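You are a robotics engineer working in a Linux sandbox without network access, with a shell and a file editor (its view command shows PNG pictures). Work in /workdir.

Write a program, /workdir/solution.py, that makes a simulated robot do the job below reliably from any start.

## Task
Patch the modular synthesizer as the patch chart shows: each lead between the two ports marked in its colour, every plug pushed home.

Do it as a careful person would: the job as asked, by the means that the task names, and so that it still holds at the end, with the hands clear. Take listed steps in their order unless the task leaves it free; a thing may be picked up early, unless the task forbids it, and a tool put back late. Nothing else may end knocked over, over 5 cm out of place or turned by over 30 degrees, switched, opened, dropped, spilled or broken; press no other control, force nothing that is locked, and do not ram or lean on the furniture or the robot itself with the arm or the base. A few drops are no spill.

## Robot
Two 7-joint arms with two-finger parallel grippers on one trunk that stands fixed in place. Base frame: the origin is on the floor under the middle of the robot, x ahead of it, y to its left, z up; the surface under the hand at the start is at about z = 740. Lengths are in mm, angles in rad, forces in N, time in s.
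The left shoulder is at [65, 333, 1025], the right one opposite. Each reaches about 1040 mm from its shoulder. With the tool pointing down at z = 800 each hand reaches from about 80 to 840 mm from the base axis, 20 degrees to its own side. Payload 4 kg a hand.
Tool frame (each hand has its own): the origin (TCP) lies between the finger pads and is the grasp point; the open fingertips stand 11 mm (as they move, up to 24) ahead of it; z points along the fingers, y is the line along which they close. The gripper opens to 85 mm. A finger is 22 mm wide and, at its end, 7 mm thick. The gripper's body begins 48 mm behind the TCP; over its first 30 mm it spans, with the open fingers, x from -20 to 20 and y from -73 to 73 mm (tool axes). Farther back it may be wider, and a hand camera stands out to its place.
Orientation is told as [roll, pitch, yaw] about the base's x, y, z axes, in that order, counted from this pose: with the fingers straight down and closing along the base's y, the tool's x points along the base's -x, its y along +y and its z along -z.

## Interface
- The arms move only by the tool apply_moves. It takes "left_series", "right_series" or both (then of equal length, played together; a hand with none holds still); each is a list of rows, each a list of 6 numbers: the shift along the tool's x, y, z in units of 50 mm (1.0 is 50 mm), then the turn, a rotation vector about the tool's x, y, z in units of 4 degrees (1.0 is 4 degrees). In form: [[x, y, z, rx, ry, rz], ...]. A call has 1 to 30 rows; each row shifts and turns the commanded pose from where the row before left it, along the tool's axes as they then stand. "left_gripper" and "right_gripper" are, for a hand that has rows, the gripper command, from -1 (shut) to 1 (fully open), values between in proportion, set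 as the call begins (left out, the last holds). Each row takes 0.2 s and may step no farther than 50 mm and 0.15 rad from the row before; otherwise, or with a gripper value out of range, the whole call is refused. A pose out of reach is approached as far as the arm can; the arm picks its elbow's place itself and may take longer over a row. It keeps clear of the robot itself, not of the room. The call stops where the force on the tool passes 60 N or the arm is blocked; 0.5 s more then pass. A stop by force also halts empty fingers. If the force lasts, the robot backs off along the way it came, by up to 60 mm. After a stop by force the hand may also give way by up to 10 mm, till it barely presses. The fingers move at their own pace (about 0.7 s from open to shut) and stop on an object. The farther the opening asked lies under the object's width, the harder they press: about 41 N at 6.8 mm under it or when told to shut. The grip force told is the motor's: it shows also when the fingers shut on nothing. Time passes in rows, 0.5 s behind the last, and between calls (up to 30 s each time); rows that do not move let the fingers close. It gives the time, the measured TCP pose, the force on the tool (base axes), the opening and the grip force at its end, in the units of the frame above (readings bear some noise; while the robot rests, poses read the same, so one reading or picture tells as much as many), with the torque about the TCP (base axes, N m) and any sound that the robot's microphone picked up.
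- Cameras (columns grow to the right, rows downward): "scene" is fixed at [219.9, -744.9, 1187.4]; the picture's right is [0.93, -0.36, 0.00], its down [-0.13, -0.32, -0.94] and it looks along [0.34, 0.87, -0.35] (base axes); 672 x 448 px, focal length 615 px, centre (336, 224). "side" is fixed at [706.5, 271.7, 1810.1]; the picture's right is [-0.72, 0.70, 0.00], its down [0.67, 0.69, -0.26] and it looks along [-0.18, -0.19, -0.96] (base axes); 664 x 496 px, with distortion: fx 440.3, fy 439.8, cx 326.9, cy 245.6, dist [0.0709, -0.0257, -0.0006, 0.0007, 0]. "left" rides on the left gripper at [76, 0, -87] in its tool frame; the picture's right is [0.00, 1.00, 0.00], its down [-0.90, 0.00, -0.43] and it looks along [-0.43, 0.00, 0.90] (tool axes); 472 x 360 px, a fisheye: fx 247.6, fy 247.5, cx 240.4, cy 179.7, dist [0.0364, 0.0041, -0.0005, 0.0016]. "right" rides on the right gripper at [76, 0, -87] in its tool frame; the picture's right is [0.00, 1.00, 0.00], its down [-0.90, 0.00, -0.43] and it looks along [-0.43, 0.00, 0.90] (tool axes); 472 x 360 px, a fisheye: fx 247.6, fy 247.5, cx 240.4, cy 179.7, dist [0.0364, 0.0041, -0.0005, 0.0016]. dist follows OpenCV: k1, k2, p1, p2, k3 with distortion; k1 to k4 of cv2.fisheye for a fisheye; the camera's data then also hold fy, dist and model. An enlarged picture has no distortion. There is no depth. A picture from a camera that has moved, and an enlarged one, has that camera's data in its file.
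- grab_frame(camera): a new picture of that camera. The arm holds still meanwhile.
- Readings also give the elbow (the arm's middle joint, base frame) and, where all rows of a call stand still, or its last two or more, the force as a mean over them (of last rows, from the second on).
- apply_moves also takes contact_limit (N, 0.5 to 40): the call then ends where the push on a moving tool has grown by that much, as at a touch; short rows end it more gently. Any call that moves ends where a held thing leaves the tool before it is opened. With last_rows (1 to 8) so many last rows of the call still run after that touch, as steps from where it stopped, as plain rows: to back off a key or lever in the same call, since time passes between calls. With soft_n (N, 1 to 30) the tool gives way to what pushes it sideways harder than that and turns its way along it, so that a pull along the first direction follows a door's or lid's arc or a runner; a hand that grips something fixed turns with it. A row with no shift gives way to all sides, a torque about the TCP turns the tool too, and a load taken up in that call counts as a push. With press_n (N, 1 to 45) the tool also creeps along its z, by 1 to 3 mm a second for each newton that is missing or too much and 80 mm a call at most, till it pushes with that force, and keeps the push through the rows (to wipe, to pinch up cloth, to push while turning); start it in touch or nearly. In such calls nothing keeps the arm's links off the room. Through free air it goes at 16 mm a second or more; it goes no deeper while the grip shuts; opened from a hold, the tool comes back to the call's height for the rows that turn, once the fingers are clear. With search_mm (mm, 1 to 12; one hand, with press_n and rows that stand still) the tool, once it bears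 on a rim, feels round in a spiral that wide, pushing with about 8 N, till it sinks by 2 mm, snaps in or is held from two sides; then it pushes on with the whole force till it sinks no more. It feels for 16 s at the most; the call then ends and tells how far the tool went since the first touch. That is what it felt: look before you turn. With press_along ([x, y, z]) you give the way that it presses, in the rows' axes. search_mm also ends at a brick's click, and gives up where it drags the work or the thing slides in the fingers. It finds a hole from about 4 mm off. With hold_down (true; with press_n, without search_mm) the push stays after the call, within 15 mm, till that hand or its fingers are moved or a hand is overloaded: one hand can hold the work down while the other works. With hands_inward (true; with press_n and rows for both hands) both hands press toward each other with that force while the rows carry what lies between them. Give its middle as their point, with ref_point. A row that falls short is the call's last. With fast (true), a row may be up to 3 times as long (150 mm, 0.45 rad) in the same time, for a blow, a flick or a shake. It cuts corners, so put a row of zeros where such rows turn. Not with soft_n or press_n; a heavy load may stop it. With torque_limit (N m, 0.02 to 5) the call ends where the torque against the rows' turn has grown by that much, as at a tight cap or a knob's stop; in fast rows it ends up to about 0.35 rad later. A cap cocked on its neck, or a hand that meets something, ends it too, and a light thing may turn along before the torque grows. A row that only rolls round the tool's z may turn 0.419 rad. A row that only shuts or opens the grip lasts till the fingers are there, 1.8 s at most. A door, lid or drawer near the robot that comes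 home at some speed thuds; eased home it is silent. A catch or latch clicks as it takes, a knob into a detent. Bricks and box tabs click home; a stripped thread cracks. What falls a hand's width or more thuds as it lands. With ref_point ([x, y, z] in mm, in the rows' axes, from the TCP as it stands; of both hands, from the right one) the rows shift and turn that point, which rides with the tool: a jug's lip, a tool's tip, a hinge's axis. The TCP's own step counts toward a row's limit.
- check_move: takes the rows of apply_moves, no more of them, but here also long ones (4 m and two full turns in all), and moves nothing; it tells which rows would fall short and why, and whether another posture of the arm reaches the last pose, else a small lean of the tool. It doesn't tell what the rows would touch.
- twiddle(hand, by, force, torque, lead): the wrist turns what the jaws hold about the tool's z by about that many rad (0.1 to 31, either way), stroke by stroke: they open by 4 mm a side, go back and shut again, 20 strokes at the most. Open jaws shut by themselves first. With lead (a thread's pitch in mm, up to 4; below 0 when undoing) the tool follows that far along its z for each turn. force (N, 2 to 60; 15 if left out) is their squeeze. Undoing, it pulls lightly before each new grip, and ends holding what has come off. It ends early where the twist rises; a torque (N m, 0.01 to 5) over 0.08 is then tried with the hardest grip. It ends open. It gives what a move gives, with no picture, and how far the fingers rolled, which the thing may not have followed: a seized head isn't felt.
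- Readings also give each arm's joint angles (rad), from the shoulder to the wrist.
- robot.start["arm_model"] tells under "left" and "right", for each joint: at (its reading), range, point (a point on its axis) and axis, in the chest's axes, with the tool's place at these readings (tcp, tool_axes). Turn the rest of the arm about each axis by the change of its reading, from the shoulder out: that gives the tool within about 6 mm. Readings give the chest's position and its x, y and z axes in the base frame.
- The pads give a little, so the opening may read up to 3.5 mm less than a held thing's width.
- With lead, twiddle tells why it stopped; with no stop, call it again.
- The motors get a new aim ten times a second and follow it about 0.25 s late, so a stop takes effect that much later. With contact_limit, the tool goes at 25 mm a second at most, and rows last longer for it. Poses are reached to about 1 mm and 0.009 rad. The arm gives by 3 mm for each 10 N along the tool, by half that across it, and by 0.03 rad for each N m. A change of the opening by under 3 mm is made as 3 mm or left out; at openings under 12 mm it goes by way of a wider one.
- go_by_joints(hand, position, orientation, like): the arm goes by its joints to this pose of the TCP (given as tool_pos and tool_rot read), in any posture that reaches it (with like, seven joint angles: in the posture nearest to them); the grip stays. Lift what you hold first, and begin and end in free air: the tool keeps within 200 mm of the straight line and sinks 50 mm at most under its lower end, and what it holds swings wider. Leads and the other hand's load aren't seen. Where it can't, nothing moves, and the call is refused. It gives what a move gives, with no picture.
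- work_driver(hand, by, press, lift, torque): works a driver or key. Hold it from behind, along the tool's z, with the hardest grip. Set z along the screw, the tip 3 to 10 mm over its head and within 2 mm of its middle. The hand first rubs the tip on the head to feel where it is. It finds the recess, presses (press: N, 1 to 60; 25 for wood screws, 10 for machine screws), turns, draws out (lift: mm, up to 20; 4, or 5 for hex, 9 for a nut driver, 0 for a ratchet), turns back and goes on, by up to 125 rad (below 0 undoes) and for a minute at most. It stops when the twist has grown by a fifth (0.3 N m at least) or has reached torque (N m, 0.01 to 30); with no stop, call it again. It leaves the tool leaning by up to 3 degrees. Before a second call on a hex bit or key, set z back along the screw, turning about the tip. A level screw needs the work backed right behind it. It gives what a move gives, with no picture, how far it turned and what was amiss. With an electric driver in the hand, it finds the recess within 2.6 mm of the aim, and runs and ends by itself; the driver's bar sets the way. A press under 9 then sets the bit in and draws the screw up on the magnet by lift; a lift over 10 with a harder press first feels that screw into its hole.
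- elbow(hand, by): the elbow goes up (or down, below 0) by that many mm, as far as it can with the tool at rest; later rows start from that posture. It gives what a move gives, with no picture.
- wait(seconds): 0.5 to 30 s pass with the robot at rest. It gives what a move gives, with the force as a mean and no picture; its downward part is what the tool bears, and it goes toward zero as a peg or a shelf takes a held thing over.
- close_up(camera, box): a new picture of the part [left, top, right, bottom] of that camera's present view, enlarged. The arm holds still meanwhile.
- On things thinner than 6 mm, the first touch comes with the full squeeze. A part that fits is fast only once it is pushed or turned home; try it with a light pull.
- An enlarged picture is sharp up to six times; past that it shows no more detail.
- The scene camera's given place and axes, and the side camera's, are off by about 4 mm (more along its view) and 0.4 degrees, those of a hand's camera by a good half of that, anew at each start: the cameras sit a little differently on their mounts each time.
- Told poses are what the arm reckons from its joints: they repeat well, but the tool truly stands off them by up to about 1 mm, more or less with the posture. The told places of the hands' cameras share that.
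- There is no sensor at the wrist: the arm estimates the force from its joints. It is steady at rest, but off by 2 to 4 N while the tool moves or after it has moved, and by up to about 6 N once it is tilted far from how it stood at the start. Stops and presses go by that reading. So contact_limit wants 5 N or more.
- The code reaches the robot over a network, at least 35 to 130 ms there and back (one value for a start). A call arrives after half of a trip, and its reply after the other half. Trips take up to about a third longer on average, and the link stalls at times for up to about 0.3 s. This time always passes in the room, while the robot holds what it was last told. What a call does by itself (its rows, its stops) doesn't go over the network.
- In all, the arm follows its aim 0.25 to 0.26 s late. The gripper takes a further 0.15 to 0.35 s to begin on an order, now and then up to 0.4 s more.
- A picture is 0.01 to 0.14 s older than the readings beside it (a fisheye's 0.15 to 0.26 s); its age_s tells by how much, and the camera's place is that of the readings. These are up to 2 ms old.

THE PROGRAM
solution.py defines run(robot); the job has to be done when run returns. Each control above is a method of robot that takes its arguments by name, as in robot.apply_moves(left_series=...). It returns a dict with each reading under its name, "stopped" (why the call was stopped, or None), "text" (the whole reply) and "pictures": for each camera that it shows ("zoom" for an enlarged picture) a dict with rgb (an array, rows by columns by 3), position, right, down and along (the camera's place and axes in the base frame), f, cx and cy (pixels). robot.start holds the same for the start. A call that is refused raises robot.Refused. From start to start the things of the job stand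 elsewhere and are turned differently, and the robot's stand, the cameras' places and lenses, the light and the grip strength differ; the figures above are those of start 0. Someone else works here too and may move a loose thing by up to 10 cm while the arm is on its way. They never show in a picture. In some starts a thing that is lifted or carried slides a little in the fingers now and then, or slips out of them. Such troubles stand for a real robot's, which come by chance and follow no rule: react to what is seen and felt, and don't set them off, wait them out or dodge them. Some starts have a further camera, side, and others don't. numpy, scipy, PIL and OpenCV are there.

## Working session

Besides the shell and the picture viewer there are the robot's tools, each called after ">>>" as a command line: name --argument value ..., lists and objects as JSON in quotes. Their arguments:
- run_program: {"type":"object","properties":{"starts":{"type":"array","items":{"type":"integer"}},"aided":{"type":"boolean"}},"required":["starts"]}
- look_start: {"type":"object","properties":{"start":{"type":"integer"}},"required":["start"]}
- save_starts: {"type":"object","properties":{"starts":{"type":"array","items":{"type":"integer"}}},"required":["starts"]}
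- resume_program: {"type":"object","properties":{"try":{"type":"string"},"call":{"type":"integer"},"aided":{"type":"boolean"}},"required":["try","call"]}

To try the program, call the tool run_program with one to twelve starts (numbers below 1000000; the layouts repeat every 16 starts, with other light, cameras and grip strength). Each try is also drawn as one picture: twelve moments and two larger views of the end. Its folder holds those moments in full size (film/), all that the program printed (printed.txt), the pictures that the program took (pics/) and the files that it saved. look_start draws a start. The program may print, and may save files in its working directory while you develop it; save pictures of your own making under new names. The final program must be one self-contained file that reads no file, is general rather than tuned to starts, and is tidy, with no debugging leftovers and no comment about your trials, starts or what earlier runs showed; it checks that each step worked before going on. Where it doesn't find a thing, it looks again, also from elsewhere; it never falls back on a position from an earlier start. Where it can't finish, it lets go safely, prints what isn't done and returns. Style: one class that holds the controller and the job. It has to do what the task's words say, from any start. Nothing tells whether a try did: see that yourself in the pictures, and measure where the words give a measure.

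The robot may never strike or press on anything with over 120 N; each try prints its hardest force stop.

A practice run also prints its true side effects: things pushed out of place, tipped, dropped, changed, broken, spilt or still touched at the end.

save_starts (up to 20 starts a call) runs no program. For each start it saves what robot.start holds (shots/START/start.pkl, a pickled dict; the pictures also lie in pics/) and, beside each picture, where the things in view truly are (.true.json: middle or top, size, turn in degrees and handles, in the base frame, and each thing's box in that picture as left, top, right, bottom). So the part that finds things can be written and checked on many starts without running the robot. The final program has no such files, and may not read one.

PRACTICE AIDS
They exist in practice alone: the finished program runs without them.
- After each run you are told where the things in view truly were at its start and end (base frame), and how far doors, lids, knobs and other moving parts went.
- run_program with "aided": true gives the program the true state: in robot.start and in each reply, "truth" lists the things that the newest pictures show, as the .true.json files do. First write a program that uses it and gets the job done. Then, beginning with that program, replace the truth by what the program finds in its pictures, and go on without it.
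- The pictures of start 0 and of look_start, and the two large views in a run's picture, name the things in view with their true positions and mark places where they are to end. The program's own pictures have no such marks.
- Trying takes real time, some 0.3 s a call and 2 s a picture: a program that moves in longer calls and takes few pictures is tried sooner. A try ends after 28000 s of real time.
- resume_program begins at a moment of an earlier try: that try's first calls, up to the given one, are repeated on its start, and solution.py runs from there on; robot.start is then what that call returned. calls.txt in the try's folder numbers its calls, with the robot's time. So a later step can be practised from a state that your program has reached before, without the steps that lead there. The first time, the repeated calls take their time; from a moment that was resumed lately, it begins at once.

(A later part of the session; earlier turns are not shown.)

View /workdir/runs/022_start6/film.png

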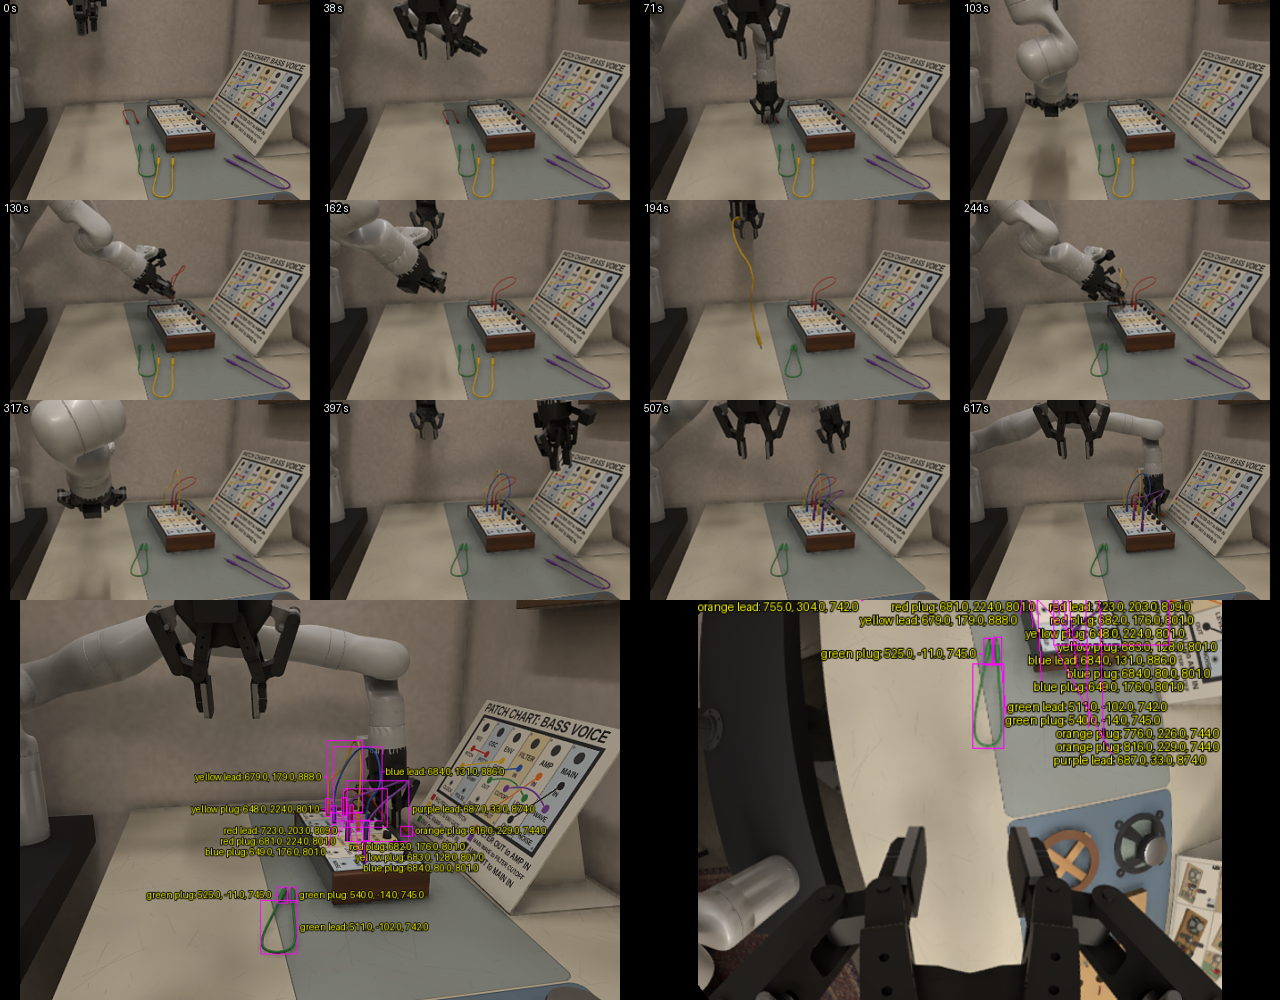

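```bash
cd /workdir && sed -n 1,420p main.py
```

```text
"""Patch a modular synthesizer as its chart shows.

A plug that lies on the table can only be taken from above, across its barrel, and cannot be pushed
home in that grip. So one hand lifts a lead by one plug, the other hand takes the plug that dangles,
tip down, and the first hand lets go and takes its own plug anew in the same way. Then each hand
finds its jack with its own camera and presses its plug home. Lengths are in mm, angles in degrees.
"""
import functools
import itertools
import math

import cv2
import numpy as np
from scipy.ndimage import map_coordinates
from scipy.optimize import least_squares
from scipy.spatial.transform import Rotation

UP = np.array([0.0, 0.0, 1.0])
SIDE = {"left": 1, "right": -1}
OTHER = {"left": "right", "right": "left"}
TOOL_AT_ZERO = np.diag([-1.0, 1.0, -1.0])

# Hue and its tolerance for each colour of lead; black is told by its darkness.
HUES = {"red": (-2, 12), "orange": (22, 11), "yellow": (47, 13), "green": (133, 35),
        "blue": (224, 22), "purple": (276, 26)}

# The panel, in its own axes: to the right, away from the robot, up. A jack is (column, row from the far side).
JACKS = {(c, r): np.array([(c - 2.5) * 48, (1 - r) * 33, 0.0]) for c in range(6) for r in range(3)}
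KNOBS = np.array([[(c - 2.5) * 48, 73.0, 18.0] for c in range(6)])
FIELD = (-144.0, 144.0, -53.5, 87.5)
CASE = (-161.0, 161.0, -59.5, 93.5)
TABLE_GUESS, PANEL_HEIGHT = 740.0, 49.3
MAP_SCALE = 0.6

# A plug's place is the middle of its barrel, its axis points to the tip.
BARREL_RADIUS, PIN, SEATED = 4.5, 14.0, 12.8
SLOPE = 36.0
PLUG_IN_TOOL = np.array([-6.2, 0.0, 20.4])
PIN_IN_TOOL = PLUG_IN_TOOL + 20 * np.array([-math.cos(math.radians(SLOPE)), 0.0, math.sin(math.radians(SLOPE))])

# The gripper as boxes in the tool frame (low corner, high corner), and the arm's reach to its wrist.
GRIPPER = np.array([[[-11, -22, -14], [11, 22, 24]], [[-20, -42, -48], [20, 42, -14]],
                    [[-22, -66, -80], [22, 66, -48]], [[-54, -50, -170], [98, 50, -80]]], float)
WRIST_BACK, WRIST_NEAR, WRIST_FAR = 310.0, 262.0, 712.0

# Where a plug dangles while it changes hands: over the free table before the synthesizer.
HANDOVER = np.array([400.0, 0.0, 865.0])


def unit(v):
    v = np.asarray(v, float)
    return v / np.linalg.norm(v, axis=-1, keepdims=True)


def heading(azimuth):
    return np.array([math.cos(math.radians(azimuth)), math.sin(math.radians(azimuth)), 0.0])


def turn(axis, angle):
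    return Rotation.from_rotvec(unit(axis) * math.radians(angle)).as_matrix()


def pointing(azimuth, slope):
    """Tool axes for fingers that point this way and this far below level, with the camera on top."""
    s, c = math.sin(math.radians(slope)), math.cos(math.radians(slope))
    z, x = c * heading(azimuth) - s * UP, s * heading(azimuth) + c * UP
    return np.column_stack([x, np.cross(z, x), z])


def from_above(axis):
    """Tool axes to take a lying plug across its barrel, with the camera over the cable."""
    return pointing(math.degrees(math.atan2(-axis[1], -axis[0])), 90)


def around(place, reach):
    """The corners of a box that reaches this far to either side of a place."""
    return place + np.array(list(itertools.product((-1, 1), repeat=3))) * reach


def gripper_gap(points):
    """How far points of the tool frame lie outside the gripper; below 0 they are inside it."""
    beyond = np.maximum(GRIPPER[:, 0] - points[..., None, :], points[..., None, :] - GRIPPER[:, 1])
    return (np.linalg.norm(np.maximum(beyond, 0), axis=-1) + np.minimum(beyond.max(-1), 0)).min(-1)


def project(picture, points):
    """The pixels (column, row) at which a picture shows points of the base frame."""
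    d = np.asarray(points, float) - picture["position"]
    x, y, z = d @ picture["right"], d @ picture["down"], d @ picture["along"]
    if picture.get("model") == "fisheye":
        r = np.hypot(x, y) + 1e-9
        t = np.arctan2(r, z)
        gain = t * np.polyval([*picture["dist"][::-1], 1.0], t * t) / r
    else:
        gain = 1.0 / np.maximum(z, 1.0)
    return np.stack([picture["f"] * x * gain + picture["cx"],
                     picture.get("fy", picture["f"]) * y * gain + picture["cy"]], -1)


def sample(image, pixels):
    return map_coordinates(image, [pixels[..., 1], pixels[..., 0]], order=1, cval=0.0)


def plane_grid(origin, axes, extent, scale):
    """Points of a plane, laid out as a picture of it from above."""
    u, v = np.meshgrid(np.arange(extent[0], extent[1] + 1e-6, scale), np.arange(extent[3], extent[2] - 1e-6, -scale))
    return origin + u[..., None] * axes[:, 0] + v[..., None] * axes[:, 1]


def rectify(picture, grid):
    pixels = project(picture, grid).astype(np.float32)
    return cv2.remap(picture["rgb"], pixels[..., 0], pixels[..., 1], cv2.INTER_LINEAR).astype(np.float32)


def balanced_hsv(rgb):
    """Hue, saturation and value, with the picture's colour cast taken out."""
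    rgb = cv2.GaussianBlur(rgb.astype(np.float32), (0, 0), 0.7) + 1
    grey = rgb.mean(2, keepdims=True)
    cast = np.median((rgb / grey)[grey[..., 0] >= np.percentile(grey, 40)], axis=0)
    return cv2.split(cv2.cvtColor((rgb / cast).astype(np.float32), cv2.COLOR_RGB2HSV))


def surround(image, size):
    """The brightness that would be there without the dark marks narrower than size pixels."""
    return cv2.morphologyEx(image, cv2.MORPH_CLOSE, np.ones((int(size) | 1,) * 2, np.uint8)) + 1


def peak(scores):
    """The highest score and its place (column, row), to a fraction of a pixel."""
    _, best, _, (x, y) = cv2.minMaxLoc(scores)
    place = np.array([x, y], float)
    for k, (line, i) in enumerate(((scores[y], x), (scores[:, x], y))):
        if 0 < i < len(line) - 1:
            place[k] += 0.5 * (line[i + 1] - line[i - 1]) / (2 * line[i] - line[i - 1] - line[i + 1] + 1e-12)
    return best, place


class Patcher:
    """The robot's controller and the job. A step that goes wrong raises RuntimeError and is tried anew."""

    def __init__(self, robot):
        self.robot = robot
        self.state = robot.start
        self.arms = robot.start["arm_model"]
        self.chest = np.array(robot.start["chest position"], float)
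        self.lens = {hand: (robot.start["pictures"][hand], self.pose(hand)) for hand in SIDE}
        self.camera_shift = {hand: np.zeros(3) for hand in SIDE}
        self.hold = {hand: None for hand in SIDE}
        self.way_out = {hand: [] for hand in SIDE}
        self.panel = None
        self.panel_map = None
        self.sighted = {}
        self.seated = {}
        self.misses = 0
        self.random = np.random.default_rng(0)

    # ------------------------------------------------------------------ arms

    def pose(self, hand):
        axes = Rotation.from_euler("xyz", self.state[hand + "_tool_rot"]).as_matrix() @ TOOL_AT_ZERO
        return np.array(self.state[hand + "_tool_pos"], float), axes

    def call(self, control, **arguments):
        """Use a control, keep its readings, and notice a plug that has left the fingers."""
        try:
            self.state = reply = getattr(self.robot, control)(**arguments)
        except self.robot.Refused as refusal:
            raise RuntimeError(f"{control} was refused: {refusal}") from None
        if reply["stopped"] and any(self.hold.values()):
            self.state = self.robot.wait(seconds=0.8)
        for hand in SIDE:
            if self.hold[hand] and self.state[hand + "_width"] < 2:
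                self.hold[hand] = None
                raise RuntimeError(f"the plug slipped out of the {hand} hand")
        return reply

    def shoulder(self, hand):
        return self.chest + self.arms[hand]["point"][1]

    def wrist_offset(self, hand, place, axes):
        return place - WRIST_BACK * axes[:, 2] - self.shoulder(hand)

    def clear_of_shoulder(self, hand, place, axes):
        """The place, raised if the arm cannot fold far enough for it."""
        offset = self.wrist_offset(hand, place, axes)
        if np.linalg.norm(offset) >= WRIST_NEAR:
            return place
        return place + UP * (math.sqrt(WRIST_NEAR ** 2 - offset[:2] @ offset[:2]) - offset[2])

    def within_reach(self, hand, place, axes):
        """The tool axes, leant toward the shoulder as far as needed to reach the place."""
        hinge = np.cross(place - self.shoulder(hand), UP)
        for lean in range(0, 46, 2):
            leant = turn(hinge, lean) @ axes
            if np.linalg.norm(self.wrist_offset(hand, place, leant)) <= WRIST_FAR:
                break
        return leant

    def forward(self, hand, angles):
        """The tool's place and axes and each joint's point and axis at these joint angles."""
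        arm = self.arms[hand]
        axes, shift, points, directions = np.eye(3), self.chest, [], []
        for point, axis, change in zip(np.array(arm["point"]), unit(arm["axis"]), angles - np.array(arm["at"])):
            points.append(axes @ point + shift)
            directions.append(axes @ axis)
            axes = axes @ cv2.Rodrigues(axis * change)[0]
            shift = points[-1] - axes @ point
        return axes @ arm["tcp"] + shift, axes @ np.array(arm["tool_axes"]).T, np.array(points), np.array(directions)

    def posture(self, hand, place, axes, swivel):
        """Joint angles for a pose, with the elbow swung inward by swivel and the wrist bent upward."""
        angles = np.array([0.3, 0.6, 0.3, 1.8, 1.5, -0.8, 0.0])
        for _ in range(100):
            tool, tool_axes, points, directions = self.forward(hand, angles)
            line = unit(points[5] - points[1]) * SIDE[hand]
            up, elbow = unit(UP - line * line[2]), points[3] - points[1]
            error = np.r_[(place - tool) / 300, Rotation.from_matrix(axes @ tool_axes.T).as_rotvec(),
                          math.radians(swivel) - math.atan2(elbow @ np.cross(line, up), elbow @ up)]
            if abs(error).max() < 1e-3:
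                break
            jacobian = np.vstack([np.cross(directions, tool - points).T / 300, directions.T,
                                  np.r_[directions[:3] @ line, np.zeros(4)]])
            step = jacobian.T @ np.linalg.solve(jacobian @ jacobian.T + 1e-3 * np.eye(7), error)
            angles += step * min(1.0, 0.4 / abs(step).max())
        twins = [angles]
        for first in (0, 4):
            for twin in list(twins):
                twins.append(twin.copy())
                twins[-1][first:first + 3] = twin[first] + math.pi, -twin[first + 1], twin[first + 2] + math.pi
        twins = [(twin + math.pi) % (2 * math.pi) - math.pi for twin in twins]
        return min(twins, key=lambda q: abs(q[0]) + abs(q[2]) + 6 * max(0.0, q[5] - 0.25) + abs(q[4] - 1.0))

    def swing(self, hand, place, axes):
        """Go to a pose by the joints, which also sets the arm's posture."""
        place = self.clear_of_shoulder(hand, np.asarray(place, float), axes)
        like = self.posture(hand, place, axes, 25 if axes[2, 2] < -0.9 else 10)
        reply = self.call("go_by_joints", hand=hand, position=place.tolist(), like=like.tolist(),
                          orientation=Rotation.from_matrix(axes @ TOOL_AT_ZERO).as_euler("xyz").tolist())
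        if reply["stopped"]:
            raise RuntimeError(f"the {hand} arm was stopped: {reply['stopped']}")

    def rows(self, targets, step):
        """Rows that ease each hand along a straight way to its target, round the shoulder if need be."""
        starts = {hand: self.pose(hand) for hand in targets}

        def poses(hand, fractions):
            (start, start_axes), (place, axes) = starts[hand], targets[hand]
            rotation = Rotation.from_matrix(start_axes.T @ axes).as_rotvec()
            result = [(start, start_axes)]
            for t in fractions[1:]:
                now = start_axes @ cv2.Rodrigues(rotation * t)[0]
                result.append((self.clear_of_shoulder(hand, start + t * (place - start), now), now))
            return result

        def steps(hand, fractions):
            way = poses(hand, fractions)
            return np.array([np.r_[a.T @ (q - p), np.degrees(Rotation.from_matrix(a.T @ b).as_rotvec())]
                             for (p, a), (q, b) in zip(way, way[1:])])

        count = 1
        while True:
            even = np.linspace(0, 1, count + 1)
            series = {hand: steps(hand, 0.5 * even + 0.25 * (1 - np.cos(math.pi * even))) for hand in targets}
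            longest = max(max(np.linalg.norm(s[:, :3], axis=1).max() / step, np.linalg.norm(s[:, 3:], axis=1).max() / 8)
                          for s in series.values())
            if longest <= 1 or count > 80:
                return {hand: (s / [50, 50, 50, 4, 4, 4]).tolist() for hand, s in series.items()}
            count = max(count + 1, int(count * min(longest, 3)))

    def move_together(self, targets, step=45.0, opening=None):
        """Move one or both hands; where an arm falls short, it goes the rest of the way by its joints."""
        targets = {hand: (np.asarray(place, float), axes) for hand, (place, axes) in targets.items()}
        series = self.rows(targets, step)
        for first in range(0, len(next(iter(series.values()))), 29):
            arguments = {hand + "_series": rows[first:first + 29] + [[0.0] * 6] for hand, rows in series.items()}
            if opening is not None:
                arguments.update({hand + "_gripper": opening / 42.5 - 1 for hand in targets})
            stopped = self.call("apply_moves", **arguments)["stopped"]
            if stopped:
                raise RuntimeError(f"a move was stopped: {stopped}")
        for hand, (place, axes) in targets.items():
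            now, now_axes = self.pose(hand)
            if (np.linalg.norm(now - self.clear_of_shoulder(hand, place, axes)) > 12
                    or Rotation.from_matrix(now_axes.T @ axes).magnitude() > 0.1):
                self.swing(hand, place, axes)

    def move(self, hand, place, axes=None, step=45.0, opening=None):
        self.move_together({hand: (place, self.pose(hand)[1] if axes is None else axes)}, step, opening)

    def grip(self, hand, opening):
        """Open or shut the fingers; gives the width that they stop at."""
        self.hold[hand] = None
        self.call("apply_moves", **{hand + "_series": [[0.0] * 6], hand + "_gripper": opening / 42.5 - 1})
        if abs(self.state[hand + "_width"] - opening) > 3 and self.state[hand + "_grasp_force"] < 10:
            self.call("wait", seconds=0.8)
        return self.state[hand + "_width"]

    def back_out(self, hand):
        """Leave the synthesizer or the table by the way that the hand came."""
        while self.way_out[hand]:
            self.move(hand, *self.way_out[hand].pop(), step=25)

    def park(self, hand):
        """Take an empty hand up and to its own side."""
        self.back_out(hand)
        side = SIDE[hand]
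        place = np.array([450.0, self.panel[0][1] + 225 if side > 0 else -230.0, 1070.0])
        axes = pointing(-80 * side, 72)
        if self.pose(hand)[1][:, 1] @ axes[:, 1] < -0.3:
            self.swing(hand, place, axes)
        elif np.linalg.norm(self.pose(hand)[0] - place) > 10:
            self.move(hand, place, axes, opening=40)

    # --------------------------------------------------------------- cameras

    def look(self, hand, pixels=None, margin=10):
        """A picture from a hand's camera, enlarged on these pixels of its view if any are given."""
        if pixels is None:
            picture = self.robot.grab_frame(camera=hand)["pictures"][hand]
        else:
            size = np.array(self.lens[hand][0]["rgb"].shape[1::-1])
            low = np.clip(pixels.min(0) - margin, size * [0.1, 0.0], size * 0.9 - 70)
            high = np.clip(pixels.max(0) + margin, low + 70, size * 0.9)
            picture = self.robot.close_up(camera=hand, box=[int(v) for v in (*low, *high)])["pictures"]["zoom"]
        return {**picture, "position": picture["position"] + self.pose(hand)[1] @ self.camera_shift[hand]}

    def zoom(self, hand, points, margin=6):
        """A picture from a hand's camera, enlarged on these points."""
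        (place, axes), (lens, (lens_place, lens_axes)) = self.pose(hand), self.lens[hand]
        return self.look(hand, project(lens, lens_place + (points - place) @ axes @ lens_axes.T), margin)

    def calibrate(self, hand):
        """Find how the camera sits on its mount, from the outline of the open fingertips."""
        place, axes = self.pose(hand)
        half = self.state[hand + "_width"] / 2
        outline, outward = [], []
        for s in (-1, 1):
            for a, b, normal in (([8.1, s * (half + 1.5), 11.6], [8.1, s * (half + 5.5), 11.6], UP),
                                 ([6.1, s * half, 11.6], [-9.3, s * half, 11.6], [0, -s, 0]),
                                 ([-11.3, s * half, 8.6], [-11.3, s * half, -12], [0, -s, 0])):
                outline.append(place + np.linspace(a, b, 8) @ axes.T)
                outward.append(axes @ normal)
        outline = np.array(outline)
        picture = self.zoom(hand, outline.reshape(-1, 3), margin=16)
        grey = cv2.GaussianBlur(picture["rgb"].astype(np.float32).mean(2), (0, 0), 0.8)
        pixels = project(picture, outline)
        normals = unit(pixels[:, -1] - pixels[:, 0])[:, ::-1] * [-1, 1]
        normals *= np.sign(((project(picture, outline[:, 0] + outward) - pixels[:, 0]) * normals).sum(1))[:, None]
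        shift = np.zeros(3)
        for reach in (26, 8):
            across = np.arange(-reach, reach, 0.25)
            probes = project(picture, outline - shift)[:, :, None] + across[:, None] * normals[:, None, None]
            steepest = np.gradient(sample(grey, probes), axis=2).argmax(2)
            edges = np.take_along_axis(probes, steepest[..., None, None], 2)[:, :, 0]
            fit = least_squares(lambda x: ((project(picture, outline - x) - edges) * normals[:, None]).sum(2).ravel(),
                                shift, loss="cauchy", f_scale=reach / 8)
            shift = fit.x
        if np.mean(abs(fit.fun) < 2) < 0.75 or np.linalg.norm(shift) > 12:
            return False
        self.camera_shift[hand] += axes.T @ shift
        return True

    # ------------------------------------------------------- panel and chart

    def on_panel(self, points, panel=None):
        origin, axes = panel or self.panel
        return origin + np.asarray(points, float) @ axes.T

    def in_panel(self, points):
        return (np.asarray(points, float) - self.panel[0]) @ self.panel[1]

    def panel_yaw(self):
        return math.degrees(math.atan2(self.panel[1][1, 1], self.panel[1][0, 1]))

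    def table_height(self):
        return self.panel[0][2] - PANEL_HEIGHT

    @staticmethod
    def corners(extent):
        return np.array([[u, v, 0.0] for u in extent[:2] for v in extent[2:]])

    @staticmethod
    def panel_sketch(scale):
        """How the panel roughly looks: a light field with dark jacks, labels and knobs in a dark case."""
        u, v, _ = np.moveaxis(plane_grid(np.zeros(3), np.eye(3), CASE, scale), -1, 0)
        sketch = ((u > FIELD[0]) & (u < FIELD[1]) & (v > FIELD[2]) & (v < FIELD[3])).astype(np.float32)
        across = u % 48 - 24
        sketch[np.hypot(across, v - KNOBS[0, 1]) < 9] = 0
        sketch[(abs(across) < 13) & (abs(v - 51) < 4)] = 0.6
        for row in (-33, 0, 33):
            sketch[np.hypot(across, v - row) < 5] = 0.5
            sketch[(abs(across) < 11) & (abs(v - row + 11.5) < 3)] = 0.65
        return sketch

    def spot_panel(self, picture):
        """Where in a picture the panel roughly lies, or None."""
        sketch, extent, scale = self.panel_sketch(2.0), (-420, 420, -300, 300), 2.0
        middle = np.array([630.0, picture["position"][1], TABLE_GUESS + PANEL_HEIGHT])
        best, panel = 0.5, None
        for yaw in np.arange(-45, 46, 2.5):
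            axes = np.column_stack([heading(yaw - 90), heading(yaw), UP])
            grid = plane_grid(middle, axes, extent, scale)
            view = np.log(rectify(picture, grid).mean(2) + 30)
            score, (x, y) = peak(cv2.matchTemplate(view, sketch, cv2.TM_CCOEFF_NORMED))
            if score > best:
                best, panel = score, (grid[round(y), round(x)] - axes @ [CASE[0], CASE[3], 0], axes)
        return panel

    def fit_panel(self, picture, panel, marks, seen_at):
        """The panel's pose that shows its marks where they were seen, and how far off each one stays."""
        pixels = project(picture, self.on_panel(seen_at, panel))
        pixel_size = np.linalg.norm(panel[0] - picture["position"]) / picture["f"]

        def moved(x):
            return panel[0] + x[:3], cv2.Rodrigues(x[3:] / 100)[0] @ panel[1]

        def misfit(x):
            errors = (project(picture, self.on_panel(marks, moved(x))) - pixels) * pixel_size
            return np.r_[errors.ravel(), moved(x)[1][:2, 2] * 20]
```

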